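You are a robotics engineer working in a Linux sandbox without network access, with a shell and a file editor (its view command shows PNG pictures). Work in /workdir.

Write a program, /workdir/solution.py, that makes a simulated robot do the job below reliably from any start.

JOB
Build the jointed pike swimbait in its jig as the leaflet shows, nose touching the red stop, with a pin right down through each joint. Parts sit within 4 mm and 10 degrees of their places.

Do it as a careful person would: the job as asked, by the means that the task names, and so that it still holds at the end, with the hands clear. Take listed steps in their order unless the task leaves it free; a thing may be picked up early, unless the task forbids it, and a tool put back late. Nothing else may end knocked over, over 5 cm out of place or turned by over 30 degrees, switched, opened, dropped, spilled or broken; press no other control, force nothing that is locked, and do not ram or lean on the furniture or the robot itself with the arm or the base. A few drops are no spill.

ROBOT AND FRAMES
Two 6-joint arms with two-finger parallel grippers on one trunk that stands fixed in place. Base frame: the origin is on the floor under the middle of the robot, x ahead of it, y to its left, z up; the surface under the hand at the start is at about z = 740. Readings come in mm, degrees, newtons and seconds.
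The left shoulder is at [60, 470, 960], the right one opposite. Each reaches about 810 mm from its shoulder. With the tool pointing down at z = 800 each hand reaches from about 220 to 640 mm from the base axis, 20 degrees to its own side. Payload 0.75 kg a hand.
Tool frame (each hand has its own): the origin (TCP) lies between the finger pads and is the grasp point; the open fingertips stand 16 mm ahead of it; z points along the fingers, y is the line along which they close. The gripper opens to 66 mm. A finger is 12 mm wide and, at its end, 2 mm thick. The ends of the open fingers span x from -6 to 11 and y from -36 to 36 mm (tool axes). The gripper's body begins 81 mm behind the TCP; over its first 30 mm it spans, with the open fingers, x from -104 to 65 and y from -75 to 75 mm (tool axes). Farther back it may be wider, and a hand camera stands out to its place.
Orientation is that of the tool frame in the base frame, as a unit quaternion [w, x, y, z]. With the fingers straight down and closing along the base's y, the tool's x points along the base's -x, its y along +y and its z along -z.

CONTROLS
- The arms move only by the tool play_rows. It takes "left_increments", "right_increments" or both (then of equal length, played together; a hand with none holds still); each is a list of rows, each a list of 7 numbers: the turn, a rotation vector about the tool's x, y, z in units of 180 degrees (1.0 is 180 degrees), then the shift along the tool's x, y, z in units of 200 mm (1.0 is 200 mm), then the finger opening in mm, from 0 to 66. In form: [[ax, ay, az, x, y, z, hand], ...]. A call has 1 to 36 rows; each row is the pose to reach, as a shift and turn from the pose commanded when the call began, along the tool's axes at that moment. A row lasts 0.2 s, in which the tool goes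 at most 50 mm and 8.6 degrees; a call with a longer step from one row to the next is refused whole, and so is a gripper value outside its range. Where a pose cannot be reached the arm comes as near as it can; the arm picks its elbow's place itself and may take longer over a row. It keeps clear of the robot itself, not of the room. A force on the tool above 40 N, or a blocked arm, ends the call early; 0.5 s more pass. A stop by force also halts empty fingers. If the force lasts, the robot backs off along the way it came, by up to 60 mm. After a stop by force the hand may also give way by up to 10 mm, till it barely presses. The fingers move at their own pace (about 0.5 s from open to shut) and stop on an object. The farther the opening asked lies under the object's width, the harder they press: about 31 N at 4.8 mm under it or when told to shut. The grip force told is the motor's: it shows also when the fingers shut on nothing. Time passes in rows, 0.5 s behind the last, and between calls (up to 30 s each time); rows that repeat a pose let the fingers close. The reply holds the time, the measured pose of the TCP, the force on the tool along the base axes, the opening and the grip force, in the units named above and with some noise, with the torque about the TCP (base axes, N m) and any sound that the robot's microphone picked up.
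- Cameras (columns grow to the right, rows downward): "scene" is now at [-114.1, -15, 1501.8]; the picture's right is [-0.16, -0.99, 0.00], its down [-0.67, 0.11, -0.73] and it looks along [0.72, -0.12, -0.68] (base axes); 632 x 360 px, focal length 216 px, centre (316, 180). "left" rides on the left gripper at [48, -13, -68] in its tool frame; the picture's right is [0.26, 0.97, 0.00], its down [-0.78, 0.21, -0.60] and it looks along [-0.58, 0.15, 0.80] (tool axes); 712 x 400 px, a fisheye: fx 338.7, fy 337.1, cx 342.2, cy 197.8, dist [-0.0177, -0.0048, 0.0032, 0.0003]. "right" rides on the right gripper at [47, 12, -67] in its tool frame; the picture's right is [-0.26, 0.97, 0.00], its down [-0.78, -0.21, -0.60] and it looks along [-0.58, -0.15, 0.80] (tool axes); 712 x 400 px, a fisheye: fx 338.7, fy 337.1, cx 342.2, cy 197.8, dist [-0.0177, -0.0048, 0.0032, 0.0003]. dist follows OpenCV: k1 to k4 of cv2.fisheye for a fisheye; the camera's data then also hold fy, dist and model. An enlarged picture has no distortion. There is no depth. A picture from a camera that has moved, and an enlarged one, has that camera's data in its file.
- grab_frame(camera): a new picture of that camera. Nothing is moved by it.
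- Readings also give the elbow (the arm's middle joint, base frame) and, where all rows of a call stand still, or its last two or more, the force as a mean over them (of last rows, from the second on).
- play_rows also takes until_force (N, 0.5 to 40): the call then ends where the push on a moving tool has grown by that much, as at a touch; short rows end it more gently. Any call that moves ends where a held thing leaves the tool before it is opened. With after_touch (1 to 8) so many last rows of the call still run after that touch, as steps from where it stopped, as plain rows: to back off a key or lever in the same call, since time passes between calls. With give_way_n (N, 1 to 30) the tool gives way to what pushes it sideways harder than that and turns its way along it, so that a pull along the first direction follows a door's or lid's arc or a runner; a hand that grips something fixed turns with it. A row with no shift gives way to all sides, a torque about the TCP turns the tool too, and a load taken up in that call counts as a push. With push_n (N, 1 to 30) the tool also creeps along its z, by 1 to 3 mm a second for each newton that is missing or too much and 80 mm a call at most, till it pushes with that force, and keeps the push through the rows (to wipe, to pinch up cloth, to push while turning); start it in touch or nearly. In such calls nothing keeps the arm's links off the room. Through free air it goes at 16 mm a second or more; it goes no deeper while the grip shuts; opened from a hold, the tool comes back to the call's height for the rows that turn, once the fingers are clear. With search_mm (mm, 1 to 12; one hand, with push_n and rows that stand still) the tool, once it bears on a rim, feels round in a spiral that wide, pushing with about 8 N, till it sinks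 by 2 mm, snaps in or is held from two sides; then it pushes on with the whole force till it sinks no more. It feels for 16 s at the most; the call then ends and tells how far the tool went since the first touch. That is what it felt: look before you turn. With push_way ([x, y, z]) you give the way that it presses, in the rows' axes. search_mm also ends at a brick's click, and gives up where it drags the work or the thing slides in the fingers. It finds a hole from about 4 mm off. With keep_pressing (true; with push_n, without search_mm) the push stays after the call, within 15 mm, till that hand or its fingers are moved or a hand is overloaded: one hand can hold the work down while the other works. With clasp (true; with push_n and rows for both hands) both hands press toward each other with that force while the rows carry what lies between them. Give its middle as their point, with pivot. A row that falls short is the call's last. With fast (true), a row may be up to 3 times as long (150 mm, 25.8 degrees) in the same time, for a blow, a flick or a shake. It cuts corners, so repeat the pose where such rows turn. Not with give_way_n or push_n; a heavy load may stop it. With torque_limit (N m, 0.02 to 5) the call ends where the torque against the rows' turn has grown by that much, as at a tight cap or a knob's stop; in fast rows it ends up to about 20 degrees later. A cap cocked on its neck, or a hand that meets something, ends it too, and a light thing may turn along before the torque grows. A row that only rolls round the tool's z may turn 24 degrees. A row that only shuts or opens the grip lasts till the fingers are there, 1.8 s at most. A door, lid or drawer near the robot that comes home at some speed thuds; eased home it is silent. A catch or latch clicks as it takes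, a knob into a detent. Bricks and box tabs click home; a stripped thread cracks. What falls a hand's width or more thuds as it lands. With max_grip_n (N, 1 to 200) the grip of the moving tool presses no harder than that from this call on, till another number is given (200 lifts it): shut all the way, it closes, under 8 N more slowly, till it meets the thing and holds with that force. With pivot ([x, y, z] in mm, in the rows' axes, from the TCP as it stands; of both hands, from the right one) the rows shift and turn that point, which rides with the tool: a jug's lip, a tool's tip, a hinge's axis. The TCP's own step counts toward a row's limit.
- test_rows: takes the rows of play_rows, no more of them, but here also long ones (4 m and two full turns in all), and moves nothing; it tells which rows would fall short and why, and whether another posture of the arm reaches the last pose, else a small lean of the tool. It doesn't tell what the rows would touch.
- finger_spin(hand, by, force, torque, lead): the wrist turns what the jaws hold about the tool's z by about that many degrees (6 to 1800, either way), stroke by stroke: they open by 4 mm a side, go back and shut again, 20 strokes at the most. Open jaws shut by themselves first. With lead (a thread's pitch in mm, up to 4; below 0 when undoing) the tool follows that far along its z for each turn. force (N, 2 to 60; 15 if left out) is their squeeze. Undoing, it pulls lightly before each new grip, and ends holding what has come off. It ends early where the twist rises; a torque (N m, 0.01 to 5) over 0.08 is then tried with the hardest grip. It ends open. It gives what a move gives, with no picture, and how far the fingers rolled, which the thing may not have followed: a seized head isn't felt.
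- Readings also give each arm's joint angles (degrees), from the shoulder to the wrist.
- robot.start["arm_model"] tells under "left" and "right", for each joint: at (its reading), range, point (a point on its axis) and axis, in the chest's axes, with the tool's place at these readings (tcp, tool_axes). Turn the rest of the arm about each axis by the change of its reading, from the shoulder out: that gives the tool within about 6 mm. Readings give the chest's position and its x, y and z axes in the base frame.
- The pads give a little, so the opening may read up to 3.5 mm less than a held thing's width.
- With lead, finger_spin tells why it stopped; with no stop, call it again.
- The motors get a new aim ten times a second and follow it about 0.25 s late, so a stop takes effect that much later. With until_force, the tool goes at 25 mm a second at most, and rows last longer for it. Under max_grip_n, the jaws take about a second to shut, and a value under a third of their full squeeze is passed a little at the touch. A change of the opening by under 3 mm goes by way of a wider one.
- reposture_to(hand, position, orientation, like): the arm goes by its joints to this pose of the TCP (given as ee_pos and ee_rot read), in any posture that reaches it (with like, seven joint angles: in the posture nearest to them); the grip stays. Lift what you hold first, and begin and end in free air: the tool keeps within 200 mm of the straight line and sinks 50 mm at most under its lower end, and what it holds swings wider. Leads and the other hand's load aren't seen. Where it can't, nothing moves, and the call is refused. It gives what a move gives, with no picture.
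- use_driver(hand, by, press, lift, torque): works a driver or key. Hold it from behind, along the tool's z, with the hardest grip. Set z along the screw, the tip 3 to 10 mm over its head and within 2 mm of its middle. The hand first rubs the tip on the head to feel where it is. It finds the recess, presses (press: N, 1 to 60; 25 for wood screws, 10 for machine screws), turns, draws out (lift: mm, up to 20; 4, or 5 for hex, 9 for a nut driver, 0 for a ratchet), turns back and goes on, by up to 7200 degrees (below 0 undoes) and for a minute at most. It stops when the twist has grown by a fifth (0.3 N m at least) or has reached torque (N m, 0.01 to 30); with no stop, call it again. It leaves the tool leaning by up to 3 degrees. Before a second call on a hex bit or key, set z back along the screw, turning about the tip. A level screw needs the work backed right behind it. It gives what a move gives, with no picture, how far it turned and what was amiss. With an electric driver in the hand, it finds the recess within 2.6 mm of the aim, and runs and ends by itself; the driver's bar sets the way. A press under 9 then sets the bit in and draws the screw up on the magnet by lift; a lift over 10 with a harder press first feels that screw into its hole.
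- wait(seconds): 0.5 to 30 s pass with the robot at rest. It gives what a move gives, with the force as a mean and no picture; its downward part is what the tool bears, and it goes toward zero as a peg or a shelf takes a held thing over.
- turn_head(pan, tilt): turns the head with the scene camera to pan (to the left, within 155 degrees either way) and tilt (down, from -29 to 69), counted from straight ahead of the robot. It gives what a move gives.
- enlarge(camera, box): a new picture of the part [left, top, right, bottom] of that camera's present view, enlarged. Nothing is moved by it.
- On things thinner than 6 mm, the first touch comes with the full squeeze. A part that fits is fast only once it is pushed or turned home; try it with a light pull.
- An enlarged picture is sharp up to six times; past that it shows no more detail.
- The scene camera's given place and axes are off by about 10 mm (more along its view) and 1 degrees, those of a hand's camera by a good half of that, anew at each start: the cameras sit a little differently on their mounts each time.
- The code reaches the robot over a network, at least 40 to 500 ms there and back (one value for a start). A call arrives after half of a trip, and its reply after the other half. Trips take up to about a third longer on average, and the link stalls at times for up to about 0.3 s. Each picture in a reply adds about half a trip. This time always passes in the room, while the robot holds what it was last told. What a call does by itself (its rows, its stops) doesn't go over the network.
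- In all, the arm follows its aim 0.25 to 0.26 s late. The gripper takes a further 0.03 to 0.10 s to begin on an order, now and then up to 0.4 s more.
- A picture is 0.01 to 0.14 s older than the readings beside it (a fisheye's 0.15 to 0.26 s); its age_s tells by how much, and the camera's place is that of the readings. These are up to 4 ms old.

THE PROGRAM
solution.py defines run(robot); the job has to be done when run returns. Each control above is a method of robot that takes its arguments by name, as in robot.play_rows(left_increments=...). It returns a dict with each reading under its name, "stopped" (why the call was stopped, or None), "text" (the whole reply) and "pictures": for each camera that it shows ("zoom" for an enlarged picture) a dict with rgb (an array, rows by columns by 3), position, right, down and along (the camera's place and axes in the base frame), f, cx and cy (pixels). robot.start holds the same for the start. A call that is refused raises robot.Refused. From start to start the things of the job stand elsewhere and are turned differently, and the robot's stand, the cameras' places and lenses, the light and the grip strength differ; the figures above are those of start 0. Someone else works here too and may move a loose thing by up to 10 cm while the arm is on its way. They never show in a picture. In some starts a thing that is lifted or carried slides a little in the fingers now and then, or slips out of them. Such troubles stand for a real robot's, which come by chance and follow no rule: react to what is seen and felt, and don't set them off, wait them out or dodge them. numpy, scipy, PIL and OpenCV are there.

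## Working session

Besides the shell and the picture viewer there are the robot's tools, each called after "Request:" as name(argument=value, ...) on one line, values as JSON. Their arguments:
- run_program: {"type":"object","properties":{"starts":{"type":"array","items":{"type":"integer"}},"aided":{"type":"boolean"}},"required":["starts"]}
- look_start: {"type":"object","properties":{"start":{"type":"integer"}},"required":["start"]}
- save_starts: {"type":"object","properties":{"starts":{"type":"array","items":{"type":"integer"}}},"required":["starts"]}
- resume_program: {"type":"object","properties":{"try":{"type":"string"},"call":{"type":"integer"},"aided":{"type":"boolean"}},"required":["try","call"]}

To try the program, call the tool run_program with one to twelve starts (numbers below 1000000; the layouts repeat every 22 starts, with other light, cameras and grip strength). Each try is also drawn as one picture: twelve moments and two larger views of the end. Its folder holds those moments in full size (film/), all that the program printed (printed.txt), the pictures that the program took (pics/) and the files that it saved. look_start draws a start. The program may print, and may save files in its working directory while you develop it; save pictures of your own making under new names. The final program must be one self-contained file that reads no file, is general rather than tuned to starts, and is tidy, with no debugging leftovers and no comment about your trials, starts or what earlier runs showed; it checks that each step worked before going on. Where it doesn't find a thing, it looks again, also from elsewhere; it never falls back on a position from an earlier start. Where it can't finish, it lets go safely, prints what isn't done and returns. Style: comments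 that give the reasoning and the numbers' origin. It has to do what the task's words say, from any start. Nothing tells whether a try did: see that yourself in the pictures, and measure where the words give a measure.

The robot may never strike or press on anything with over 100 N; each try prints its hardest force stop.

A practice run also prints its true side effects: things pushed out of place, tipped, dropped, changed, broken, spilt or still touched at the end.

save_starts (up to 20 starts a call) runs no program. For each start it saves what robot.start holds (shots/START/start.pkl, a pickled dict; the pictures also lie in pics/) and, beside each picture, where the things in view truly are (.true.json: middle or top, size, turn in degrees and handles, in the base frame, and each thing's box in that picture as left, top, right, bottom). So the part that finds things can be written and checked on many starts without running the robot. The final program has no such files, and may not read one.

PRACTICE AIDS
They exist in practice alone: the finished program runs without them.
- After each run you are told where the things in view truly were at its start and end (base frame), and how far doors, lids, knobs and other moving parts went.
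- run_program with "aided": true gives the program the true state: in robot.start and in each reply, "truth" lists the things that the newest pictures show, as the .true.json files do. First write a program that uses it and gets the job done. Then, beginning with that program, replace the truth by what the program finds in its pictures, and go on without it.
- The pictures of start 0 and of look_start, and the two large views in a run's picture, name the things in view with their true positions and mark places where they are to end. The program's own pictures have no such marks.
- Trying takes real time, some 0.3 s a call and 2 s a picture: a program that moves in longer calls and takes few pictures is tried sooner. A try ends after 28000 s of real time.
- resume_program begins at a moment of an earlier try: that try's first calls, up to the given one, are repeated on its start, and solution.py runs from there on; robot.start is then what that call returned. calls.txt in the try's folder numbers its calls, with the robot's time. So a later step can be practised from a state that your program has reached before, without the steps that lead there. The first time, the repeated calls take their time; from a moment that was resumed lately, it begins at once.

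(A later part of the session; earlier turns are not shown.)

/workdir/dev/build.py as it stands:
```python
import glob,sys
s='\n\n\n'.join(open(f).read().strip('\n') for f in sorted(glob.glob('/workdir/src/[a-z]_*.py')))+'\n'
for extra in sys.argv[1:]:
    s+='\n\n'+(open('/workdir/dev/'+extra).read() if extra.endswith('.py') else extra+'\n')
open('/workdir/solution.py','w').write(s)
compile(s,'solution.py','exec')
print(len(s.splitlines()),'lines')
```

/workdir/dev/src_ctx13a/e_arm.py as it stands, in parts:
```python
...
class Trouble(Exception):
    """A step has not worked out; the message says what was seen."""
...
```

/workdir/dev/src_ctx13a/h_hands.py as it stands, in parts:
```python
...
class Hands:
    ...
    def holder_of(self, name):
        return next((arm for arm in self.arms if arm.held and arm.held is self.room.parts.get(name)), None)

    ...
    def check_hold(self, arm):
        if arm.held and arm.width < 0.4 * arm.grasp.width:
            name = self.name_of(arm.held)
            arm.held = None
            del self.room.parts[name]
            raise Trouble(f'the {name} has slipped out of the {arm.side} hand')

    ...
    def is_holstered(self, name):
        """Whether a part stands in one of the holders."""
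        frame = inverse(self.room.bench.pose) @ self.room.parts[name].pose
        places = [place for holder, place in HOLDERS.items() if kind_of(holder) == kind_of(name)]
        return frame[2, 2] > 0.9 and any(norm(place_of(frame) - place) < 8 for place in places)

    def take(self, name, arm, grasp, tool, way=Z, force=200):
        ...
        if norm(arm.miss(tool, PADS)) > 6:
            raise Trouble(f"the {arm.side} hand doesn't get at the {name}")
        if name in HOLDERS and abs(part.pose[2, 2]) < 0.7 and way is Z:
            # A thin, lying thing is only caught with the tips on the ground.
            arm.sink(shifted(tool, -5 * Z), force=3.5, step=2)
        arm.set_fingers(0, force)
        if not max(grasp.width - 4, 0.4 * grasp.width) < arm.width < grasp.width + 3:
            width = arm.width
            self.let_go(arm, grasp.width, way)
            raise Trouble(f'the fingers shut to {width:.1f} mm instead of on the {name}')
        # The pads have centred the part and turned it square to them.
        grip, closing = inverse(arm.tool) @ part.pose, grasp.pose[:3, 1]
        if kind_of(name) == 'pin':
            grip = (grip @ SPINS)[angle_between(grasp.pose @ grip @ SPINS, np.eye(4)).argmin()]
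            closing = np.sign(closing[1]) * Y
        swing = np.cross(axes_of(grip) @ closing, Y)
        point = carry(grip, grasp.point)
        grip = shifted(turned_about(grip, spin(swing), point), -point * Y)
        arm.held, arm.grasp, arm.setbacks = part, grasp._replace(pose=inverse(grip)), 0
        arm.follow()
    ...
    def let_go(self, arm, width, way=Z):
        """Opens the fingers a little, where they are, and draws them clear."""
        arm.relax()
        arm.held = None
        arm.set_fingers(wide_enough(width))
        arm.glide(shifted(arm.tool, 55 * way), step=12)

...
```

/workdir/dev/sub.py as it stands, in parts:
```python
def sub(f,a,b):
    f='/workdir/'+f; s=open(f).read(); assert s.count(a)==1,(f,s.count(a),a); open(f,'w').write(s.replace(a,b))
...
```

```bash
cd /workdir && cat dev/dbg.py | head -220
```

```text
# ===== development trailer =====
import pickle, traceback, base64, zlib, os, time as _time, io as _io
np.set_printoptions(precision=1, suppress=True, linewidth=200)
class DBG: calls=0; job=None; n=0; pics=[]; out=None; resume=None; stop=None; verbose=False; truth={}
def note(*a):
    print('%4d %6.1f'%(DBG.calls,DBG.job.link.readings['time']),*a,file=DBG.out,flush=True)
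def _b(P):
    if DBG.job.room is None: return place_of(P)
    P=inverse(DBG.job.room.bench.pose)@P; return '%s r%s'%(place_of(P),np.degrees(rotation_vector(P)))
def _name(t):
    return next((k for k,v in DBG.job.room.parts.items() if v is t),'?')
_call=Link.call
def call(self,control,**k):
    r=_call(self,control,**k); DBG.calls+=1
    for t in r.get('truth') or []:
        if 'yaw' in t: DBG.truth[t['name']+(str(int((t['centre'][1]+2000)//22)) if 'pin' in t['name'] else '')]=t
    if r.get('stopped') or 'sound' in r.get('text','') or 'heard' in r.get('text',''): note('REPLY',control,r.get('stopped'),[l for l in r['text'].splitlines() if not l.startswith(('left_','right_','chest','head','time'))])
    return r
Link.call=call
_picture=Link.picture
def picture(self,camera,box=None):
    p=_picture(self,camera,box); DBG.pics.append(dict(p,rgb=cv2.imencode('.png',np.asarray(p['rgb'],np.uint8))[1],cam=camera,call=DBG.calls,truth=self.readings.get('truth'))); return p
Link.picture=picture
_vinit=View.__init__
def vinit(self,p): _vinit(self,p); self.index=len(DBG.pics)-1
View.__init__=vinit
def keep(view,tag):
    room=DBG.job.room
    if view.index>=0: DBG.pics[view.index].update(pose=view.pose,tag=tag,bench=room.bench.pose,parts={k:t.pose for k,t in room.parts.items()},riders=[at for _,at in view.riders],doubt=view.doubt)
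def wrap(cls,name,before=None,after=None):
    f=getattr(cls,name)
    def g(self,*a,**k):
        m=before(self,*a,**k) if before else None
        r=f(self,*a,**k)
        if after: after(self,r,m,*a,**k)
        return r
    setattr(cls,name,g)
def _F(a): return 'F%s w%.1f g%.0f'%(np.array(a.link.readings[a.side+'_wrist_force']),a.width,a.link.readings[a.side+'_grasp_force'])
def _held(a): return (' held '+_b(a.held.pose)) if a.held else ''
def _miss(a,goal,point=(2.5,0,11)): return (carry(a.tool,point)-carry(goal,point))@axes_of(DBG.job.room.bench.pose)
wrap(Arm,'settle',lambda s,*a,**k:DBG.calls,lambda s,r,m,goal,point=(2.5,0,11),*a,**k:note('settle',s.side[0],r,DBG.calls-m,'miss',_miss(s,goal,point),_F(s)))
wrap(Arm,'land',lambda s,*a,**k:DBG.calls,lambda s,r,m,goal,point,*a,**k:note('land',s.side[0],r,DBG.calls-m,'miss',_miss(s,goal,point),_F(s)))
wrap(Arm,'glide',None,lambda s,r,m,goal,*a,**k:note('   glide',s.side[0],'miss',_miss(s,goal),_F(s),_held(s)))
wrap(Arm,'sink',lambda s,*a,**k:DBG.calls,lambda s,r,m,goal,point=PADS,*a,**k:note('sink',s.side[0],r,DBG.calls-m,'miss',_miss(s,goal,point),_F(s)))
wrap(Arm,'set_fingers',None,lambda s,r,m,*a,**k:note('fingers',s.side[0],_F(s)))
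wrap(Arm,'find_mount',None,lambda s,r,m,*a,**k:note('mount',s.side[0],r,place_of(s.mount)))
wrap(Hands,'travel',None,lambda s,r,m,a,goal:note('travel',a.side[0],_b(goal),'miss',_miss(a,goal),'q',a.joints(a.reading).round(),_F(a)))
wrap(Hands,'align',lambda s,v,*a,**k:v.pose,lambda s,r,m,v,reach,*a,**k:(note('   align pic',v.index,'reach %.0f score %.2f'%(reach,r),'moved',twist_between(m,v.pose,[0,0,120])*[1,1,1,57,57,57]),keep(v,'align')))
wrap(Hands,'track',lambda s,v,p,*a,**k:p.pose,lambda s,r,m,vs,p,*a,**k:(note('track',_name(p),'pics',[v.index for v in vs],'%.2f'%r,_b(p.pose),'moved',twist_between(m,p.pose,p.pivot)*[1,1,1,57,57,57]),[keep(v,'track') for v in vs]))
wrap(Hands,'survey',None,lambda s,r,m,*a,**k:note('survey',*['%s %s;'%(n,_b(s.room.parts[n].pose)) for n in SEGMENTS if n in s.room.parts]))
wrap(Hands,'identify',None,lambda s,r,m,vs,spot,names:(note('identify',[v.index for v in vs],_b(pose(spot))[:22],'%.2f'%r[0],r[1],'centre',carry(inverse(s.room.bench.pose),r[2].centre),'yaw %.0f tilt %.0f'%(np.degrees(np.arctan2(*(inverse(s.room.bench.pose)@r[2].pose)[1::-1,0])),angle_of(r[2].pose[:3,2],Z))),[(keep(v,'identify'),DBG.pics[v.index]['parts'].update({r[1]:r[2].pose})) for v in vs]))
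wrap(Hands,'find',lambda s,n:(note('FIND',n),_all(n))[0],lambda s,r,m,n:(note('FOUND',n,carry(inverse(s.room.bench.pose),s.room.parts[n].centre)),_all(n)))
def _all(n):
    T=DBG.truth; j=T.get('swimbait jig')
    if j: note('TRUE',*['%s %s y%.0f t%.0f;'%(k.replace('pike ','')[:9],np.array([j['centre'][1]+129-t['centre'][1],t['centre'][0]-j['centre'][0],t['centre'][2]-769]).round(1),(t['yaw']-j['yaw']+180)%360-180,t['tilt']) for k,t in T.items() if kind_of(n) in k and (('fin' in n)==('fin' in k))])
wrap(Hands,'take',lambda s,n,arm,g,tool,*a,**k:note('take',n,arm.side,'at',g.point,'tilt %.0f'%angle_of(tool[:3,2],-Z),'camera','up' if tool[2,0]>0 else 'down'),lambda s,r,m,*a,**k:r or note('NOT TAKEN'))
wrap(Hands,'measure_grip',lambda s,a,vs:a.held.pose,lambda s,r,m,a,vs:(note('grip',_name(a.held),'pics',[v.index for v in vs],'%.2f'%r,'moved (tool axes)',(twist_between(m,a.held.pose,a.grasp.point).reshape(2,3)@axes_of(a.tool)).ravel()*[1,1,1,57,57,57]),[keep(v,'grip') for v in vs]))
wrap(Job,'slide',None,lambda s,r,m,n,a,p:note('HOME',n,'misfit %.1f'%(s.misfit(n) if n in SEGMENTS[1:] else 0),*[_b(s.room.parts[k].pose) for k in s.built if k in SEGMENTS]))
_review=Job.review
def review(s,vs,*o):
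    _review(s,vs,*o); DBG.views=vs; [keep(v,'review') for v in vs]; S=[s.room.parts[k] for k in s.built if k in SEGMENTS]
    if S and not o: note('review',[v.index for v in vs],'%.2f'%match(vs,S,s.room.things),*['%s'%s.on_bench(k,SHAPES[k].centre) for k in s.built if k in SEGMENTS],'nose %.1f'%s.nose_gap())
Job.review=review
def _sighted(s,r,m,name,arm,*a,**k):
    vs=DBG.views; B=axes_of(s.room.bench.pose)
    note('SIGHT',name,r,[v.index for v in vs],'tip',s.tip_of(name)@B,'axis',np.degrees(arm.held.pose[:3,2]@B)[:2],'host',_b(s.room.parts[s.host_of(name)].pose),['%.2f'%v.match(t,s.room.things)[0] for t in (arm.held,s.room.parts[s.host_of(name)]) for v in vs]); [keep(v,'sight') for v in vs]
wrap(Job,'proud',None,lambda s,r,m,n,vs:(note('PROUD',n,r if r is None else round(r,1),[v.index for v in vs],'%.2f'%match(vs,[s.room.parts[n]],s.room.things),_b(s.room.parts[n].pose)),[keep(v,'proud') for v in vs]))
wrap(Job,'press',lambda s,n:note('PRESS',n))
wrap(Job,'true_up',lambda s,n,**k:note('TRUE_UP',n,k))
wrap(Job,'inspect',None,lambda s,r,m:_truth())
wrap(Job,'finish',lambda s:checkpoint(s,'finish'))
wrap(Arm,'draw_out',lambda s,*a,**k:DBG.calls,lambda s,r,m,*a,**k:note('draw_out',r,DBG.calls-m,_F(s)))
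wrap(Job,'sight',None,_sighted)
wrap(Arm,'play',None,lambda s,r,m,*a,**k:DBG.verbose and note('        play',s.side[0],_F(s)))
DBG.moves=[]
def _played(s,r,m,*a,**k):
    R=s.link.readings; DBG.moves.append(dict(call=DBG.calls,side=s.side,c0=m[0],r0=m[1],c=s.joints(s.command),r=s.joints(s.reading),taken=s.taken,bias=s.bias,tool=s.tool,F=R[s.side+'_wrist_force'],M=R[s.side+'_torque']))
wrap(Arm,'play',lambda s,*a,**k:(s.joints(s.command),s.joints(s.reading)),_played)
wrap(Arm,'nudge',lambda s,sh,p,*a,**k:carry(s.tool,p),lambda s,r,m,sh,p,*a,**k:DBG.verbose and note('      nudge',sh,'got',carry(s.tool,p)-m,_F(s)))
DBG.drop=(); DBG.pick=(); DBG.dropped=set(); DBG.spread=25
_fetch=Hands.fetch
def fetch(s,name,goal):
    arm=_fetch(s,name,goal)
    if name in DBG.drop and name not in DBG.dropped:
        DBG.dropped.add(name); rng=np.random.default_rng([int(abs(10*s.link.robot.start['left_ee_pos'][0])),int(abs(10*s.link.robot.start['right_ee_pos'][1])),len(s.built)])
        off=rng.uniform(-1,1,3)*[DBG.spread,DBG.spread,0]+[0,0,rng.uniform(5,30)]
        if name in HOLDERS and rng.random()<.5: off[2]=-8
        arm.glide(shifted(arm.tool,off)); note('DROP',name,_b(arm.held.pose))
        arm.set_fingers(arm.width+12); s.link.call('wait',seconds=1); arm.set_fingers(0); s.check_hold(arm)
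    return arm
Hands.fetch=fetch
class _P(pickle.Pickler):
    def persistent_id(self,o):
        if isinstance(o,Link): return 'link'
        if o is BENCH: return 'bench'
        if isinstance(o,Shape): return next(('shape '+k for k,v in SHAPES.items() if v is o),None)
        if isinstance(o,type) and o.__name__ in('Job','Arm','Room','Thing','View','Shape','Grasp'): return 'class '+o.__name__
    def reducer_override(self,o):
        if isinstance(o,(Job,Arm,Room,Thing,View,Shape)):
            d=dict(o.__dict__)
            if isinstance(o,View): d.update(rgb=None,pyramid=None,fields={})
            d.pop('troubles',None)
            return (object.__new__,(type(o),),d)
        return NotImplemented
def checkpoint(job,tag):
    try: f=_io.BytesIO(); _P(f).dump(job); open('state_%d.pkl'%DBG.calls,'wb').write(f.getvalue())
    except Exception as e: tag+=' (not saved: %s)'%e
    note('=== CHECKPOINT',tag)
def _truth():
    T=DBG.truth; j=T.get('swimbait jig')
    if j: note('TRUTH',*['%s %s y%.0f t%.0f;'%(k.replace('pike ','')[:9],np.array([j['centre'][1]+129-t['centre'][1],t['centre'][0]-j['centre'][0],t['centre'][2]-769]).round(1),(t['yaw']-j['yaw']+180)%360-180,t['tilt']) for k,t in T.items() if k.startswith(('pike','hinge','tail','dorsal')) and abs(t['centre'][0]-j['centre'][0])<30])
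def _step(s,name):
    checkpoint(s,name+' real %.0f cpu %.0f'%(_time.time()-DBG.t0,_time.process_time())); _truth()
    if DBG.stop==name: raise SystemError('stop')
wrap(Job,'step',_step,None)
_tinit=Trouble.__init__
def tinit(self,*a): _tinit(self,*a); note('TROUBLE',*a)
Trouble.__init__=tinit
def run(robot):
    DBG.out=open('log.txt','w')
    if DBG.resume:
        link=Link(robot)
        class U(pickle.Unpickler):
            def persistent_load(self,k): return link if k=='link' else BENCH if k=='bench' else SHAPES[k[6:]] if k.startswith('shape') else globals()[k[6:]]
        DBG.calls,blob=DBG.resume; DBG.job=U(_io.BytesIO(zlib.decompress(base64.b64decode(blob)))).load()
    else: DBG.job=Job(robot)
    DBG.job.troubles=(Trouble,robot.Refused)
    for a in DBG.job.arms: a.__dict__.setdefault('landings',0); a.__dict__.setdefault('grasp',None)
    t0=DBG.t0=_time.time()
    if DBG.pick: DBG.drop=(DBG.pick[int(abs(10*robot.start['left_ee_pos'][1]))%len(DBG.pick)],); note('WILL DROP',DBG.drop)
    try: DBG.job.work()
    except SystemError as e: note('STOP',e); print('STOP',e)
    except Exception: note(traceback.format_exc()); print(traceback.format_exc()[-300:])
    finally:
        checkpoint(DBG.job,'end'); _truth(); note('real %.0f s, %d pictures'%(_time.time()-t0,len(DBG.pics))); pickle.dump(DBG.pics,open('pics.pkl','wb')); pickle.dump(DBG.moves,open('moves.pkl','wb'))
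```

```bash
cd /workdir && sed -n 375,520p runs/040_start180/log.txt | grep -v "align pic" | cut -c1-170
```

```text
 351  594.4 identify [79] [241.4   6.  -14.3] r[ 0.63 tail fin centre [233.7 -23.2  20.6] yaw 1 tilt 37
 357  614.3 identify [81, 83] [234.6 -19.   20.1] r[ 0.45 tail fin centre [223.5 -23.1  21. ] yaw -11 tilt 127
 357  614.3 identify [83, 81] [233.8 -16.4  20.1] r[ 0.80 tail fin centre [234.4 -16.2  14.2] yaw -6 tilt 45
 357  614.3 FOUND tail fin [234.4 -16.2  14.2]
 357  614.3 TRUE tail fin [234. -17.  15.] y-4 t46;
 358  649.7 take tail fin right at [45.  0. 13.] tilt 34 camera up
 359  654.1 travel r [256.2 -30.5  87. ] r[  -0.9 -154.1  -36.4] miss [-1.3 -1.1  1. ] q [ 52.  36.  84. -18.  28. 153.] F[-4.2 -4.5  2. ] w65.9 g0
 360  654.1 track tail fin pics [84] 0.80 [206.9 -12.    9.1] r[46.1 -6.6 -3.3] moved [ 0.3  0.3 -1.6  0.9 -1.4  0.5]
 361  656.3    glide r miss [ 0.5  0.3 -0.3] F[0.3 0.4 2.8] w20.1 g0 
 361  656.3 settle r None 1 miss [ 0.5  0.3 -0.3] F[0.3 0.4 2.8] w20.1 g0
 362  656.3 track tail fin pics [85] 0.80 [206.8 -11.9   8.6] r[46.3 -6.7 -3.1] moved [ 0.2  0.  -0.4 -0.2 -0.2  0.2]
 363  658.2    glide r miss [0.9 0.5 0.5] F[0.6 2.  0.9] w20.1 g0 
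 363  658.2 settle r None 1 miss [0.9 0.5 0.5] F[0.6 2.  0.9] w20.1 g0
 365  660.6 sink r True 2 miss [ 1.9  0.6 -0.6] F[1.5 0.9 1.6] w20.1 g0
 366  661.7 sink r False 1 miss [1.7 0.7 3.7] F[-1.3 -1.4  4.3] w20.1 g0
 367  663.1 fingers r F[-0.2  0.4  1.2] w0.2 g18
 369  665.5 fingers r F[ 0.4 -0.9  0.7] w19.7 g0
 370  667.2    glide r miss [-0.8 -0.8 -1. ] F[-0.7  0.2 -2.9] w20.1 g0 
 370  667.2 TROUBLE the fingers shut to 0.2 mm instead of on the tail fin
 370  667.2 === CHECKPOINT tail fin real 913 cpu 126
 370  667.2 TRUTH head [38.  0. 21.] y0 t0; chest seg [94.  0. 22.] y0 t0; belly seg [141.  -1.  22.] y-1 t0; tail segm [187.   3.  21.] y12 t0; tail fin [236. -20.  11.]
 370  667.2 take tail fin right at [45.  0. 13.] tilt 50 camera up
 371  677.4 travel r [259.4 -27.6  81.8] r[  16.9 -132.1  -29.8] miss [0.4 0.5 0.5] q [42. 36. 94. 76. 22. 48.] F[ 2.1  2.8 -0.6] w66.1 g0
 372  677.4 track tail fin pics [86] 0.47 [205.5 -17.3   8.3] r[46.2 -6.2 -0.7] moved [-4.2  1.2 -0.1 -0.4  0.2  2.3]
 373  679.6    glide r miss [ 0.3 -1.3 -2.5] F[-2.8 -2.5  1.9] w19.4 g0 
 373  679.6 settle r None 1 miss [ 0.3 -1.3 -2.5] F[-2.8 -2.5  1.9] w19.4 g0
 374  679.6 track tail fin pics [87] 0.50 [205.5 -18.1   7.7] r[47.2 -6.8  1.6] moved [ 0.1  0.1  0.  -1.4 -0.9  1.9]
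 375  681.7    glide r miss [-1.  -0.3  0.8] F[-2.9 -2.5  3.3] w19.4 g0 
 375  681.7 settle r None 1 miss [-1.  -0.3  0.8] F[-2.9 -2.5  3.3] w19.4 g0
 377  684.0 sink r True 2 miss [0.2 0.8 0.6] F[-2.6 -2.3  1.9] w19.4 g0
 380  687.4 sink r False 3 miss [-0.9  0.9  3.9] F[-4.3 -4.3  6.4] w19.5 g0
 381  688.8 fingers r F[-3.6 -1.7  3.7] w0.0 g17
 383  691.0 fingers r F[-0.2  1.3  1.8] w19.8 g0
 384  692.8    glide r miss [ 0.7 -4.4 -6.9] F[ 2.7  3.  -3.7] w19.8 g0 
 384  692.8 TROUBLE the fingers shut to 0.0 mm instead of on the tail fin
 384  692.8 === CHECKPOINT tail fin real 954 cpu 135
 384  692.8 TRUTH head [38.  0. 21.] y1 t0; chest seg [94.  1. 22.] y0 t0; belly seg [141.   0.  22.] y-1 t0; tail segm [186.   3.  21.] y13 t0; tail fin [238. -23.  11.]
 384  692.8 take tail fin right at [45.  0. 13.] tilt 31 camera up
 385  702.5 travel r [255.8 -30.6  85.4] r[  28.5 -152.9  -29.7] miss [ 0.  -1.7  0.7] q [ 48.  37.  81.   6.  33. 110.] F[-2.2 -3.  -1.1] w65.4 g0
 386  702.5 track tail fin pics [88] 0.40 [202.8 -20.6   7.5] r[47.6 -6.9  2. ] moved [-2.4  2.8 -0.1 -0.2 -0.3  0.3]
 387  704.7    glide r miss [-0.6  0.6 -0.1] F[-3.7 -4.2  1.4] w19.2 g0 
 387  704.7 settle r None 1 miss [-0.6  0.6 -0.1] F[-3.7 -4.2  1.4] w19.2 g0
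 388  704.7 track tail fin pics [89] 0.38 [200.3 -20.6   7.5] r[47.3 -6.2  3. ] moved [ 0.7  2.4 -0.1  0.2  0.4  1.2]
 389  706.7    glide r miss [0.6 0.4 0.1] F[-3.5 -4.4  1.7] w19.2 g0 
 389  706.7 settle r None 1 miss [0.6 0.4 0.1] F[-3.5 -4.4  1.7] w19.2 g0
 393  711.3 sink r True 4 miss [ 0.6  2.2 -0.1] F[1.2 1.4 2.1] w19.2 g0
 396  714.7 sink r False 3 miss [0.1 1.6 1.8] F[-1.3 -1.4  4.7] w19.3 g0
 397  716.0 fingers r F[-0.3  0.1  3.1] w0.4 g17
 399  718.3 fingers r F[-1.1 -0.4  0.9] w19.9 g0
 400  720.1    glide r miss [-0.  -0.8 -2. ] F[-0.2 -0.1 -3. ] w19.9 g0 
 400  720.1 TROUBLE the fingers shut to 0.4 mm instead of on the tail fin
 400  720.1 === CHECKPOINT tail fin real 990 cpu 143
 400  720.1 TRUTH head [38. -1. 21.] y1 t0; chest seg [94.  0. 22.] y0 t0; belly seg [141.  -1.  22.] y-1 t0; tail segm [186.   2.  21.] y13 t0; tail fin [239. -24.  11.]
 400  720.1 take tail fin right at [45.  0. 13.] tilt 33 camera up
 401  729.1 travel r [251.4 -31.4  84.8] r[  33.6 -147.7  -28.1] miss [-0.3 -0.9  0.1] q [46. 38. 80. 18. 33. 96.] F[ 4.   5.4 -1.7] w65.7 g0
 402  729.1 track tail fin pics [90] 0.38 [201.5 -20.6   7.4] r[46.6 -7.2  1.1] moved [-0.9 -1.1  0.  -0.1  0.6 -2.1]
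 403  731.4    glide r miss [-0.6 -1.8  0.1] F[1.4 1.1 1.2] w20.3 g0 
 403  731.4 settle r None 1 miss [-0.6 -1.8  0.1] F[1.4 1.1 1.2] w20.3 g0
 404  731.4 track tail fin pics [91] 0.36 [198.8 -18.5   7.4] r[46.3 -7.6  0.6] moved [ 1.8  2.7  0.1 -0.2  0.3 -0.7]
 405  733.4    glide r miss [-0.4  1.   0.6] F[-3.5 -5.3  1.4] w20.3 g0 
 405  733.4 settle r None 1 miss [-0.4  1.   0.6] F[-3.5 -5.3  1.4] w20.3 g0
 409  738.2 sink r True 4 miss [-0.4  0.5 -0.3] F[1.3 0.5 2.2] w20.3 g0
 412  741.6 sink r False 3 miss [-0.4  0.2  1.4] F[-0.7  0.1  6.7] w20.3 g0
 413  743.0 fingers r F[-0.8 -1.7  4.9] w0.0 g16
 415  745.3 fingers r F[-0.7 -0.5 -0.3] w19.8 g0
 416  747.1    glide r miss [-0.4 -0.4 -1.1] F[ 0.3 -0.5 -2.4] w19.8 g0 
 416  747.1 TROUBLE the fingers shut to 0.0 mm instead of on the tail fin
 416  747.1 === CHECKPOINT tail fin real 1030 cpu 151
 416  747.1 TRUTH head [38. -1. 21.] y1 t0; chest seg [94.  0. 22.] y0 t0; belly seg [141.  -1.  22.] y-1 t0; tail segm [186.   2.  21.] y13 t0; hinge pin [68. -1. 25.] y
 416  747.1 take tail fin right at [45.  0. 13.] tilt 36 camera up
 417  756.8 travel r [249.  -33.7  84.6] r[   8.3 -150.3  -35.4] miss [-0.9 -2.1  0.6] q [ 50.  36.  85.  -4.  23. 135.] F[ 5.4  5.1 -2.7] w65.7 g0
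 418  756.8 track tail fin pics [92] 0.27 [200.6 -20.5   7.1] r[45.4 -8.1  0.3] moved [-2.2 -1.7 -0.1 -0.3  0.8 -0.4]
 418  756.8 NOT TAKEN
 421  761.7 review [94] 0.73 [37.5 -0.1 21.9] [93.3 -0.4 23.1] [140.8  -1.2  23.1] [186.6   3.   21.5] nose 0.7
 421  761.7 FIND tail fin
 421  761.7 TRUE tail fin [242. -43.   0.] y-16 t117;
 423  761.7 track ? pics [96] 0.19 [ 77.2 117.1   4.7] r[-7.  -1.4 -0.9] moved [ 2.  -1.2  0.9 -1.3  7.  -0.9]
 424  761.7 identify [97] [242.1 -27.8 -14.3] r[ 0.72 tail fin centre [242.3 -42.9   2.6] yaw -18 tilt 114
 430  781.4 identify [99, 101] [245.7 -42.9  11.1] r[ 0.74 tail fin centre [243.2 -42.2   0.5] yaw -19 tilt 117
 430  781.4 identify [101, 99] [243.6 -39.2  11.1] r[ 0.74 tail fin centre [243.2 -42.2   0.5] yaw -19 tilt 117
 430  781.4 FOUND tail fin [243.2 -42.2   0.5]
 430  781.4 TRUE tail fin [242. -43.   0.] y-16 t117;
 431  816.9 take tail fin left at [14.  0.  0.] tilt 29 camera up
 432  821.3 travel l [221.  -37.1  73.7] r[-155.9   47.3  -37.8] miss [0.8 0.8 1.6] q [-45.  44.  70. -23.  45. -91.] F[-3.   3.4  2.2] w66.3 g0
 433  821.3 track tail fin pics [102] 0.77 [219.2 -31.8   7.7] r[117.4  -9.1 -27.5] moved [ 0.5 -0.5 -1.   1.1  0.5  0.6]
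 434  823.4    glide l miss [ 0.6 -1.6 -0.7] F[-3.7  3.8  1.4] w33.8 g0 
 434  823.4 settle l None 1 miss [ 0.6 -1.6 -0.7] F[-3.7  3.8  1.4] w33.8 g0
 435  823.4 track tail fin pics [103] 0.78 [219.2 -31.8   7.3] r[116.9  -9.1 -27.4] moved [ 0.   0.  -0.4  0.   0.5  0.1]
 436  825.4    glide l miss [-0.8  2.4  1.5] F[-3.5  3.8  1.4] w33.8 g0 
 437  826.5 settle l None 2 miss [-0.5 -0.7 -1.7] F[ 0.8 -0.4  0.9] w33.8 g0
 440  829.9 sink l False 3 miss [ 0.2 -0.1  1.7] F[-5.   5.4  5.8] w33.7 g0
 441  831.1 sink l False 1 miss [0.7 0.4 6.6] F[-0.8  1.   4.8] w33.6 g0
 442  832.4 fingers l F[-3.6  5.1 12.1] w6.7 g22
 444  834.7 fingers l F[-0.9  1.3  0.1] w34.4 g0
 445  836.5    glide l miss [-0.7  0.6 -3.5] F[ 0.7  0.4 -3.2] w34.4 g0 
 445  836.5 TROUBLE the fingers shut to 6.7 mm instead of on the tail fin
 445  836.5 === CHECKPOINT tail fin real 1257 cpu 209
 445  836.5 TRUTH head [38. -1. 21.] y1 t0; chest seg [94.  0. 22.] y0 t0; belly seg [141.  -1.  22.] y-1 t0; tail segm [186.   2.  21.] y13 t0; hinge pin [68. -1. 25.] y
 445  836.5 take tail fin left at [14.  0.  0.] tilt 28 camera up
 446  852.1 travel l [223.7 -39.3  72.4] r[-151.3   39.1  -25. ] miss [-0.2  0.7 -0.4] q [ -50.   42.   73.   -3.   38. -111.] F[ 5.5 -6.8 -2.2] w65.9 g0
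 447  852.1 track tail fin pics [104] 0.29 [216.  -37.6   7.1] r[117.3  -7.1 -25.6] moved [-4.8  2.8 -0.  -0.5 -0.3  2.2]
 447  852.1 NOT TAKEN
 450  857.1 review [106] 0.74 [37.5 -0.1 21.9] [93.2 -0.1 23.1] [140.7  -1.2  23.1] [186.5   3.   21.5] nose 0.7
 450  857.1 FIND tail fin
 450  857.1 TRUE tail fin [237. -55.  -7.] y-55 t83;
 452  857.1 track ? pics [108] 0.20 [ 77.2 117.3   4.8] r[-6.9 -1.3 -1. ] moved [ 2.  -1.2  0.9 -1.2  6.9 -1. ]
 454  857.1 identify [110] [218.2 -22.  -14.3] r[ 0.41 tail fin centre [228.3 -65.9   9.7] yaw -23 tilt 104
 460  877.4 identify [112, 114] [249.6 -64.3  35.1] r[ 0.70 tail fin centre [236.6 -56.2  -6.3] yaw -53 tilt 80
 460  877.4 identify [114, 112] [247.9 -48.9  35.1] r[ 0.70 tail fin centre [236.6 -56.2  -6.3] yaw -53 tilt 80
 460  877.4 FOUND tail fin [236.6 -56.2  -6.3]
 460  877.4 TRUE tail fin [237. -55.  -7.] y-55 t83;
 461  912.3 take tail fin left at [14.  0.  0.] tilt 11 camera up
 462  917.6 travel l [227.4 -51.8  68.9] r[ 84.8 156.9  17.1] miss [1.9 2.2 1.9] q [-53.  52.  49.   4.  68.  90.] F[-2.2  2.1  1. ] w65.9 g0
 463  917.6 track tail fin pics [115] 0.83 [219.1 -37.2   3.8] r[-61.   50.7 -27.5] moved [ 0.2  0.  -0.3 -1.9  0.1  0.8]
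 464  919.8    glide l miss [-1.5 -0.3  0.6] F[-0.5  0.2  1.8] w34.0 g0 
 464  919.8 settle l None 1 miss [-1.5 -0.3  0.6] F[-0.5  0.2  1.8] w34.0 g0
 465  919.8 track tail fin pics [116] 0.83 [219.1 -37.1   3.6] r[-61.4  50.6 -27.6] moved [-0.  -0.  -0.1  0.   0.3  0.1]
 466  921.9    glide l miss [-0.7 -0.6 -1.1] F[-0.4  1.1  1. ] w34.0 g0 
```

```bash
cd /workdir && sed -n '/^class Arm/,$p' src/e_arm.py
```

```text
class Arm:
    # Link lengths and joint ranges from robot.start['arm_model']; the upper arm has a kink at its end.
    UPPER, FORE, HAND, KINK = 305.9, 299.6, 199.7, 11.31
    FLANGE = turn(Y, -90) @ DOWN
    # The elbow is kept from straightening and the wrist from passing through its straight posture.
    LOWEST = np.array([-175, -104, 24, -150, 8, -175])
    HIGHEST = np.array([175, 70, 178, 150, 126, 175])
    # Friction, measured by turning each joint to and fro: a joint stops PLAY degrees short of its
    # command. The arm's weight adds SAG degrees for each degree that the shoulder leans forward.
    PLAY, SAG = np.array([0.28, 0.79, 0.45, 0.17, 0.12, 0.26]), np.array([0, -0.015, 0.005, 0, -0.007, 0])
    # What makes the hand lie off its reading: offsets of the six joints, a shift of the shoulder
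    # against the frame that the scene camera set up, a turn of the hand, and a rest that holds nearby.
    NEARBY = slack(1.5, 0.35)
    FIRST_DOUBT = block_diag(np.diag(np.radians([1.5, 1, 1, 2.5, 2.5, 2.5]) ** 2), slack([20, 20, 6], 0.7), NEARBY)

    def __init__(self, link, side):
        self.link, self.side = link, side
        self.outward = 1 if side == 'left' else -1
        self.shoulder = np.array([60, 470 * self.outward, 960.0])
        self.command, self.opening = self.reading, OPEN
        self.errors, self.doubt = np.zeros(18), self.FIRST_DOUBT
        self.last_fix = self.joints(self.reading)
        # In free air a joint's command leads it by bias + taken, where taken lies within the play.
        self.bias, self.taken, self.landings = np.zeros(6), np.zeros(6), 0
        self.lens = View(link.robot.start['pictures'][side])
        self.mount = inverse(self.reading) @ self.lens.pose
        self.held, self.grasp = None, None  # the thing in the fingers, and how it is held
        self.setbacks = 0  # the troubles since it was taken

    # ----- geometry

    def chain(self, angles):
        """For joint angles: a point on each joint's axis, the axes, and the tool's pose."""
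        base = turn(Z, angles[..., 0])
        upper = base @ turn(Y, angles[..., 1] + self.KINK - 90)
        fore = base @ turn(Y, angles[..., 1] + angles[..., 2] - 90)
        rolled = fore @ turn(X, angles[..., 3])
        bent = rolled @ turn(Y, angles[..., 4])
        tool = bent @ turn(X, angles[..., 5]) @ self.FLANGE
        elbow = self.shoulder + self.UPPER * upper[..., 0]
        wrist = elbow + self.FORE * fore[..., 0]
        points = np.stack(np.broadcast_arrays(self.shoulder, self.shoulder, elbow, wrist, wrist, wrist), -2)
        axes = np.stack([base[..., 2], base[..., 1], base[..., 1], fore[..., 0], rolled[..., 1], bent[..., 0]], -2)
        return points, axes, pose(wrist + self.HAND * tool[..., 2], tool)

    def joints(self, tool):
        """The joint angles for a pose; if it is too far, the elbow comes out straight."""
        wrist = place_of(tool) - self.HAND * tool[..., :3, 2] - self.shoulder
        reach = np.clip(norm(wrist), 60, self.UPPER + self.FORE - 0.01)
        heading = np.degrees(np.arctan2(wrist[..., 1], wrist[..., 0]))
        rise = np.degrees(np.arcsin(unit(wrist)[..., 2])
                          + np.arccos((self.UPPER ** 2 + reach ** 2 - self.FORE ** 2) / (2 * self.UPPER * reach)))
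        bend = np.degrees(np.arccos((reach ** 2 - self.UPPER ** 2 - self.FORE ** 2) / (2 * self.UPPER * self.FORE)))
        rest = turn(Y, rise - bend) @ turn(Z, -heading) @ axes_of(tool) @ self.FLANGE.T
        hand = np.degrees([np.arctan2(rest[..., 1, 0], -rest[..., 2, 0]), np.arccos(np.clip(rest[..., 0, 0], -1, 1)),
                           np.arctan2(rest[..., 0, 1], rest[..., 0, 2])])
        return np.stack([heading, 90 - self.KINK - rise, bend + self.KINK, *hand], -1)

    def freedom(self, angles):
        """The degrees that are left to the nearest end of a joint's range."""
        return np.minimum(angles - self.LOWEST, self.HIGHEST - angles).min(-1)

    def balls(self, tool, opening, forearm=False):
        """The centres and radii of balls that fill the hand at a pose or at a stack of poses."""
        fingers = [(FINGER_BALLS + [0, opening / 2, 0, 0]) * [1, side, 1, 1] for side in (-1, 1)]
        hand = np.vstack([*fingers, BODY_BALLS])
        centres, radii = carry(tool, hand[:, :3]), hand[:, 3]
        if forearm:
            elbow, wrist = np.split(self.chain(self.joints(tool))[0][..., 2:4, :], 2, -2)
            centres = np.concatenate([centres, wrist + np.linspace(0.15, 1, 6)[:, None] * (elbow - wrist)], -2)
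            radii = np.r_[radii, np.full(6, 45)]
        return centres, radii

    def laden_balls(self, tools, opening):
        """The balls of hand and forearm, and small ones all over what is held."""
        centres, radii = self.balls(tools, opening, True)
        if not self.held:
            return centres, radii
        load = carry(tools @ self.grip, self.held.shape.surface[::6])
        return np.concatenate([centres, load], -2), np.r_[radii, np.ones(load.shape[-2])]

    # ----- where the hand truly is

    @property
    def reading(self):
        w, x, y, z = self.link.readings[self.side + '_ee_rot']
        return pose(self.link.readings[self.side + '_ee_pos'], Rotation.from_quat([x, y, z, w]).as_matrix())

    @property
    def width(self):
        return self.link.readings[self.side + '_width']

    @property
    def push(self):
        """How hard the tool presses down, in N."""
        return self.link.readings[self.side + '_wrist_force'][2]

    @property
    def tool(self):
        return self.truth_of(self.reading)

    def effect(self, angles):
        """The tool's twist for each of the 18 errors, and the share of the nearby one that holds here."""
        points, axes, tool = self.chain(angles)
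        effect = np.zeros(angles.shape[:-1] + (6, 18))
        swings = np.cross(axes, place_of(tool)[..., None, :] - points)
        effect[..., :6] = np.swapaxes(np.concatenate([swings, axes], -1), -1, -2)
        effect[..., :3, 6:9], effect[..., 3:, 9:12], effect[..., 12:] = np.eye(3), axes_of(tool), np.eye(6)
        share = np.exp(-norm((angles - self.last_fix) / [30, 40, 60, 60, 60, 120]))
        return effect, np.where(np.arange(18) < 12, 1, share[..., None])

    def offset(self, reading):
        effect, kept = self.effect(self.joints(reading))
        return (effect @ (kept * self.errors)[..., None])[..., 0]

    def truth_of(self, reading):
        return twisted(reading, self.offset(reading), place_of(reading))

    def reading_for(self, tool, rounds=4):
        reading = tool
        for _ in range(rounds):
            reading = twisted(tool, -self.offset(reading), place_of(tool))
        return reading

    def expected(self):
        """The errors and their covariance as they hold here, and how they move the camera."""
        effect, kept = self.effect(self.joints(self.reading))
        doubt = self.doubt * np.outer(kept, kept)
        doubt[12:, 12:] += (1 - kept[-1] ** 2) * self.NEARBY + slack(0.3, 0.1)
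        doubt[6:8, 6:8] += 0.3 ** 2 * np.eye(2)  # the board is loose and may creep
        lever = axes_of(self.tool) @ place_of(self.mount)
        effect[:3] += np.cross(effect[3:].T, lever).T
        return kept * self.errors, doubt, effect

    def learn(self, view):
        """Kalman step: takes over where a fit has found the camera, for a view just taken."""
        errors, doubt, effect = self.expected()
        before = effect @ doubt @ effect.T
        gain = doubt @ effect.T @ np.linalg.inv(before)
        self.errors = errors + gain @ twist_between(self.tool @ self.mount, view.pose)
        self.doubt = doubt - gain @ (before - view.doubt) @ gain.T
        self.last_fix = self.joints(self.reading)
        self.follow()

    def is_placed(self):
        """Whether the camera's place is known to a few mm here."""
        _, doubt, effect = self.expected()
        return np.trace((effect @ doubt @ effect.T)[:3, :3]) < 4 ** 2

    @property
    def grip(self):
        """The held thing's pose in the tool's frame."""
        return inverse(self.grasp.pose)

    def regard(self, tool):
        """Notes that the held thing was seen where it is, while the tool was at a pose."""
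        self.grasp = self.grasp._replace(pose=inverse(self.held.pose) @ tool)

    def follow(self):
        if self.held:
            self.held.pose = self.tool @ self.grip

    # ----- the camera

    def fingers(self, tool, width=None):
        return [Thing(shape, tool @ pose([0, side * (width or self.width) / 2, 0])) for side, shape in FINGERS.items()]

    def look(self, point=None, width=None):
        """A new picture, if a point is given of a field so many mm wide round it."""
        self.lens.pose = self.tool @ self.mount
        view = View(self.link.picture(self.side, None if point is None else self.lens.box_round(point, width)))
        _, doubt, effect = self.expected()
        view.pose, view.doubt = self.tool @ self.mount, effect @ doubt @ effect.T
        view.riders = [(finger.shape, finger.pose) for finger in self.fingers(inverse(self.mount))]
        self.follow()
        return view

    def find_mount(self, view):
        """The camera sits some mm off its given place. The open fingers in its picture tell where."""
        given, fingers, tips = self.mount, self.fingers(np.eye(4)), np.array([2.5, 0, 8])
        view.riders, tries = [], []
        for back in (-12, -6, 0, 6, 12):
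            view.pose = shifted(given, back * unit(place_of(given)))
            for _ in range(2):
                view.pose = shifted(view.pose, tips - carry(slide(view, fingers, 15)[0], tips))
            fit([view], fingers, {view: (given, slack(6, 0.4))}, 4)
            tries.append((min(view.match(finger)[0] for finger in fingers), view.pose))
        score, mount = max(tries, key=lambda found: found[0])
        if score > 0.5:
            self.mount = mount
        return score > 0.5

    # ----- moving

    def play(self, commands, hold=0, **options):
        """Plays commanded poses, with steps put in where a row would be too long."""
        steps = []
        for goal in commands:
            last = steps[-1] if steps else self.command
            count = int(max(norm(place_of(goal) - place_of(last)) / 48, angle_between(goal, last) / 8.4)) + 1
            steps.extend(between(last, goal, np.arange(1, count + 1) / count))
        steps += steps[-1:] * hold
        for change in np.diff(self.joints(np.array([self.command, *steps])), axis=0):
            self.taken = np.clip(self.taken + change, -self.PLAY, self.PLAY)
        while steps:
            # A row's turn is counted from the call's start and must stay under half a turn.
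            batch = list(itertools.takewhile(lambda step: angle_between(step, self.command) < 160, steps[:36]))
            relative = inverse(self.command) @ np.array(batch)
            rows = np.c_[rotation_vector(relative) / np.pi, place_of(relative) / 200, np.full(len(batch), self.opening)]
            reply = self.link.call('play_rows', **{self.side + '_increments': rows.tolist()}, **options)
            self.command, steps = batch[-1], steps[len(batch):]
            self.follow()
            if reply['stopped'] or 'out of reach' in reply['text']:
                self.command = self.reading
                raise Trouble(f"the {self.side} arm was stopped ({reply['stopped'] or 'out of reach'})")

    def play_joints(self, angles, **options):
        self.play(self.chain(np.clip(angles, self.LOWEST - 6, self.HIGHEST - 0.3))[2], **options)

    def sweep(self, angles):
        """Moves through rows of joint angles in free air, each command ahead by the sag and the play."""
        change = np.diff(angles, axis=0, prepend=[self.joints(self.reading)])
        self.play_joints(angles + self.SAG * angles[:, 1:2] + self.PLAY * np.clip(change / 0.1, -1, 1), hold=1)
        self.bias, self.landings = self.joints(self.command) - self.joints(self.reading) - self.taken, 0

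    def turn_joints(self, changes, **options):
        """Turns the joints on from where they are. One that has to turn back first crosses its play."""
        angles = self.joints(self.reading)
        # A command that is farther ahead than friction explains is pressing on something: ease that off.
        free = self.bias + self.taken
        ahead = np.clip(self.joints(self.command) - angles, free - 1, free + 1)
        crossing = np.where(abs(changes[-1]) > self.PLAY / 6, np.sign(changes[-1]) * self.PLAY - self.taken, 0)
        self.play_joints(angles + ahead + crossing + changes, **options)

    def glide(self, goal, step=8.0, **options):
        """Moves the tool straight to a true pose near by."""
        start, goal = self.reading, self.reading_for(goal)
        count = int(max(norm(place_of(goal) - place_of(start)) / step, angle_between(start, goal) / 4)) + 1
        angles = self.joints(between(start, goal, np.arange(1, count + 1) / count))
        self.turn_joints(angles - self.joints(start), **options)

    def nudge(self, shift, point):
        """Shifts a point of the tool by a few mm, with the least turning of the joints that stick most."""
        points, axes, tool = self.chain(self.joints(self.reading))
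        levers = np.radians(np.cross(axes, carry(tool, point) - points))
        ease = levers * np.array([1, 0.4, 1, 0.5, 1, 0.1])[:, None]
        self.turn_joints((ease @ np.linalg.solve(levers.T @ ease, shift))[None])

    def miss(self, goal, point):
        return carry(goal, point) - carry(self.tool, point)

    def settle(self, goal, point=PADS, within=1.0, height=1.5, tries=8):
        """Brings a point of the tool to its place. Each move ends some tenths of a mm off by chance,
        but a joint at rest stays put: so it corrects by a part of the miss till one try is good."""
        if self.freedom(self.joints(self.reading_for(goal))) < -4:
            raise Trouble(f'the {self.side} arm does not reach')
        for _ in range(tries):
            miss = self.miss(goal, point)
            if norm(miss) > 6 or angle_between(goal, self.tool) > 2:
                self.glide(goal)
            elif norm(miss[:2]) > within or abs(miss[2]) > height:
                self.nudge(miss * np.where(abs(miss) > 1.5, 0.8, 0.5), point)
            else:
                return
        if norm(self.miss(goal, point)) > 6:
            raise Trouble(f'the {self.side} hand stays {norm(self.miss(goal, point)):.0f} mm off its goal')

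    def across_play(self, way, share=1.0):
        """The command that takes up the joints' play for going a way, so that the tool sets off straight."""
        change = self.joints(shifted(self.reading, 5 * way)) - self.joints(self.reading)
        crossing = np.where(abs(change) > self.PLAY / 4, np.sign(change) * self.PLAY - self.taken, 0)
        return self.chain(self.joints(self.command) + share * crossing)[2]

    def outward_at(self, tool):
        return unit((place_of(tool) - self.shoulder) * [1, 1, 0])

    def land(self, goal, point, within, tries=8):
        """Comes down on a pose, ready to go on downward, and goes round again till a point of the tool
        is near enough. The slant takes every joint across its play; it lies where nothing can be touched."""
        slant = 12 * np.cross(Z, self.outward_at(goal)) - 5 * self.outward_at(goal)
        path = np.outer([0, 1, 1, 0.5, 0, 0, 0], slant) + np.outer([28, 40, 40, 28, 16, 6, 0], Z)
        # The waist has no part in going down: backed into the middle of its play, it can't creep on.
        back = np.radians(0.8 * self.PLAY[0]) * np.cross(Z, place_of(goal) - self.shoulder)
        for _ in range(tries):
            # The height scatters most, so it stops short and sinks the rest of the way by the readings.
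            reading = self.reading_for(shifted(goal, (4 if self.landings else 8) * Z))
            angles = self.joints(reading)
            if self.freedom(angles) < -3:
                raise Trouble(f'the {self.side} arm does not reach')
            taken = np.clip(angles - self.joints(shifted(reading, path[1])), -self.PLAY, self.PLAY)
            command = self.chain(angles + self.bias + taken)[2]
            rise = shifted(self.across_play(Z), np.outer([0, 6, 22], Z))
            self.play([*rise, *shifted(command, path), shifted(command, back)])
            self.landings += 1
            self.bias = self.bias + (angles - self.joints(self.reading)) / min(self.landings, 3)
            if norm(self.miss(goal, point)[:2]) < within + 0.5:
                self.sink(goal, point, step=5)
                if norm(self.miss(goal, point)[:2]) < within:
                    return True
        return False

    def sink(self, goal, point=PADS, force=TOUCH, step=3.0):
        """Goes on straight down till a point of the tool is at its goal's height; True if it got there.
        It gives up at a touch, which shows as force and as lag: about 1 mm for each N.
        A hand that presses also drifts outward, and 8 mm of that would roll the fish over."""
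        command = self.across_play(-Z, 0.8)
        lead, start = (place_of(self.reading) - place_of(command))[2], self.miss(goal, point)
        for count in range(20):
            miss = self.miss(goal, point)
            lag = (place_of(self.reading) - place_of(command))[2] - lead
            drift = norm(miss[:2]) - norm(start[:2])
            # While it feels nothing, lag and drift come from joints that set off late.
            patience = 1 if self.push > 2.8 else 2
            if count and (self.push > force or lag > patience * (force + 3) or drift > patience * 2.5):
                return False
            if miss[2] > -1.2:
                return True
            # In free air too it drifts outward, by 0.08 mm for each mm that it sinks.
            way = 0.5 * miss * [1, 1, 0] - min(-miss[2], step) * (Z + 0.08 * self.outward_at(goal))
            self.play(shifted(command, np.outer([0.5, 1], way)))
            command = self.command
        return False

    def draw_out(self, way, length):
        """Pulls the held part out of its socket; True if it came. A hand that is held back swings inward,
        which locks the part harder. So it goes by short steps, aimed a little outward."""
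        start = self.tool
        for _ in range(10):
            risen = -self.miss(start, PADS) @ way
            if risen > length or self.push < -11:  # with more, the board would come along
                break
            self.glide(shifted(start, (risen + 6) * way + 2 * self.outward_at(start)), step=3)
        return -self.miss(start, PADS) @ way > length

    def relax(self):
        """Stops pressing, so that the hand doesn't jump when it lets go."""
        self.play_joints((self.joints(self.reading) + self.bias)[None])
        self.taken = np.zeros(6)

    def set_fingers(self, opening, force=200):
        self.opening = float(np.clip(opening, 0, OPEN))
        self.play([self.command], hold=1, max_grip_n=force)
```

```bash
cd /workdir && for f in runs/0[2-4]*/log.txt; do awk -v f=$f '/DROP /&&!/WILL/{d=NR} /TROUBLE.*slipped/{ if (!(d && NR-d<12)) print f, $0 }' $f; done | sed 's/runs\///; s/\/log.txt//' | awk '{$2="";$3="";$4=""; print}' | sed 's/has slipped out of the//' | tail -50; ls -d runs/0[2-4]* | wc -l
```

```text
025_start4    the head  left hand
028_start44    the head  left hand
028_start47    the head  left hand
031_start67    the head  left hand
031_start68    the chest  left hand
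032_start89    the head  left hand
033_start91    the chest  left hand
034_start94    the head  left hand
034_start94    the head  left hand
035_start112    the head  left hand
037_start147    the chest  left hand
038_start155    the tail fin  left hand
038_start155    the tail fin  left hand
038_start160    the head  left hand
038_start160    the head  left hand
039_start167    the belly  right hand
040_start178    the belly  left hand
040_start178    the belly  left hand
040_start182    the head  left hand
040_start185    the tail  left hand
137
```

```bash
cd /workdir && cp -r src dev/src_ctx14a && python3 - <<'E'
exec(open('dev/sub.py').read())
sub('src/h_hands.py',"""            self.let_go(arm, grasp.width, way)
            raise Trouble(f'the fingers shut""","""            self.let_go(arm, grasp.width, way)
            if name not in self.built and not self.holder_of(name):
                del self.room.parts[name]  # the fingers may have moved it
            raise Trouble(f'the fingers shut""")
E
python3 dev/unused.py; awk 'length>120' src/*.py; python3 dev/build.py dbg.py && timeout 550 python3 dev/mock.py 0 4 2>&1 | tail -8 | cut -c1-200
```

```text
2679 lines
The swimbait is built.
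start 0 built 9 calls 336 sim 474 cpu 12
The swimbait is built.
start 4 built 9 calls 327 sim 450 cpu 13
```

```bash
cd /workdir && grep -l "shut to" runs/03[3-9]*/log.txt | while read f; do grep "shut to" $f | sed "s|^|$f |"; done | cut -c1-150
```

```text
runs/033_start90/log.txt   60  155.8 TROUBLE the fingers shut to 47.9 mm instead of on the head
runs/033_start90/log.txt   74  173.8 TROUBLE the fingers shut to 47.8 mm instead of on the head
runs/034_start102/log.txt  106  167.8 TROUBLE the fingers shut to 0.2 mm instead of on the pin 1
runs/034_start104/log.txt  316  525.5 TROUBLE the fingers shut to 38.4 mm instead of on the tail
runs/034_start104/log.txt  328  540.8 TROUBLE the fingers shut to 38.1 mm instead of on the tail
runs/034_start104/log.txt  339  559.1 TROUBLE the fingers shut to 18.3 mm instead of on the tail
runs/036_start142/log.txt  724 1146.0 TROUBLE the fingers shut to 0.0 mm instead of on the dorsal fin
runs/036_start142/log.txt  835 1368.1 TROUBLE the fingers shut to 0.1 mm instead of on the dorsal fin
runs/037_start144/log.txt  488  946.5 TROUBLE the fingers shut to 0.0 mm instead of on the dorsal fin
runs/037_start144/log.txt  520  992.0 TROUBLE the fingers shut to 0.0 mm instead of on the dorsal fin
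runs/037_start145/log.txt  374  599.3 TROUBLE the fingers shut to 0.1 mm instead of on the tail fin
runs/037_start146/log.txt  358  606.4 TROUBLE the fingers shut to 0.0 mm instead of on the tail fin
runs/037_start146/log.txt  467  822.8 TROUBLE the fingers shut to 0.1 mm instead of on the tail fin
runs/037_start146/log.txt  483  850.0 TROUBLE the fingers shut to 0.1 mm instead of on the tail fin
runs/037_start146/log.txt  514  932.0 TROUBLE the fingers shut to 0.2 mm instead of on the tail fin
runs/037_start146/log.txt  561 1030.9 TROUBLE the fingers shut to 0.1 mm instead of on the tail fin
runs/037_start146/log.txt  993 1800.1 TROUBLE the fingers shut to 0.0 mm instead of on the dorsal fin
runs/037_start146/log.txt 1023 1868.6 TROUBLE the fingers shut to 0.0 mm instead of on the dorsal fin
runs/037_start149/log.txt  632 1028.5 TROUBLE the fingers shut to 0.2 mm instead of on the dorsal fin
runs/037_start149/log.txt  665 1072.9 TROUBLE the fingers shut to 2.9 mm instead of on the dorsal fin
runs/037_start149/log.txt 1335 2383.9 TROUBLE the fingers shut to 3.1 mm instead of on the dorsal fin
runs/038_start155/log.txt  350  509.5 TROUBLE the fingers shut to 0.2 mm instead of on the tail fin
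runs/038_start158/log.txt  445  717.2 TROUBLE the fingers shut to 0.0 mm instead of on the tail fin
runs/038_start158/log.txt  469  764.5 TROUBLE the fingers shut to 0.0 mm instead of on the tail fin
runs/038_start158/log.txt  490  814.5 TROUBLE the fingers shut to 0.2 mm instead of on the tail fin
runs/038_start158/log.txt  541  912.5 TROUBLE the fingers shut to 0.0 mm instead of on the tail fin
runs/038_start159/log.txt  459  922.1 TROUBLE the fingers shut to 2.7 mm instead of on the tail fin
runs/038_start160/log.txt  419  794.8 TROUBLE the fingers shut to 0.2 mm instead of on the tail fin
```

```bash
cd /workdir && python3 - <<'E'
exec(open('dev/sub.py').read())
sub('src/h_hands.py',"""            if name not in self.built and not self.holder_of(name):
                del self.room.parts[name]  # the fingers may have moved it""","""            if not (name in self.built or self.holder_of(name) or self.is_holstered(name)):
                del self.room.parts[name]  # it lies loose, and the fingers may have moved it""")
E
python3 dev/build.py dbg.py && timeout 550 python3 dev/mock.py 8 2>&1 | tail -2 | cut -c1-200; python3 dev/build.py; grep -c DBG solution.py; grep -n "truth\b\|open(" solution.py | head; cp solution.py dev/final_a.py
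```

```text
2679 lines
The swimbait is built.
start 8 built 9 calls 346 sim 484 cpu 22
2542 lines
0
```

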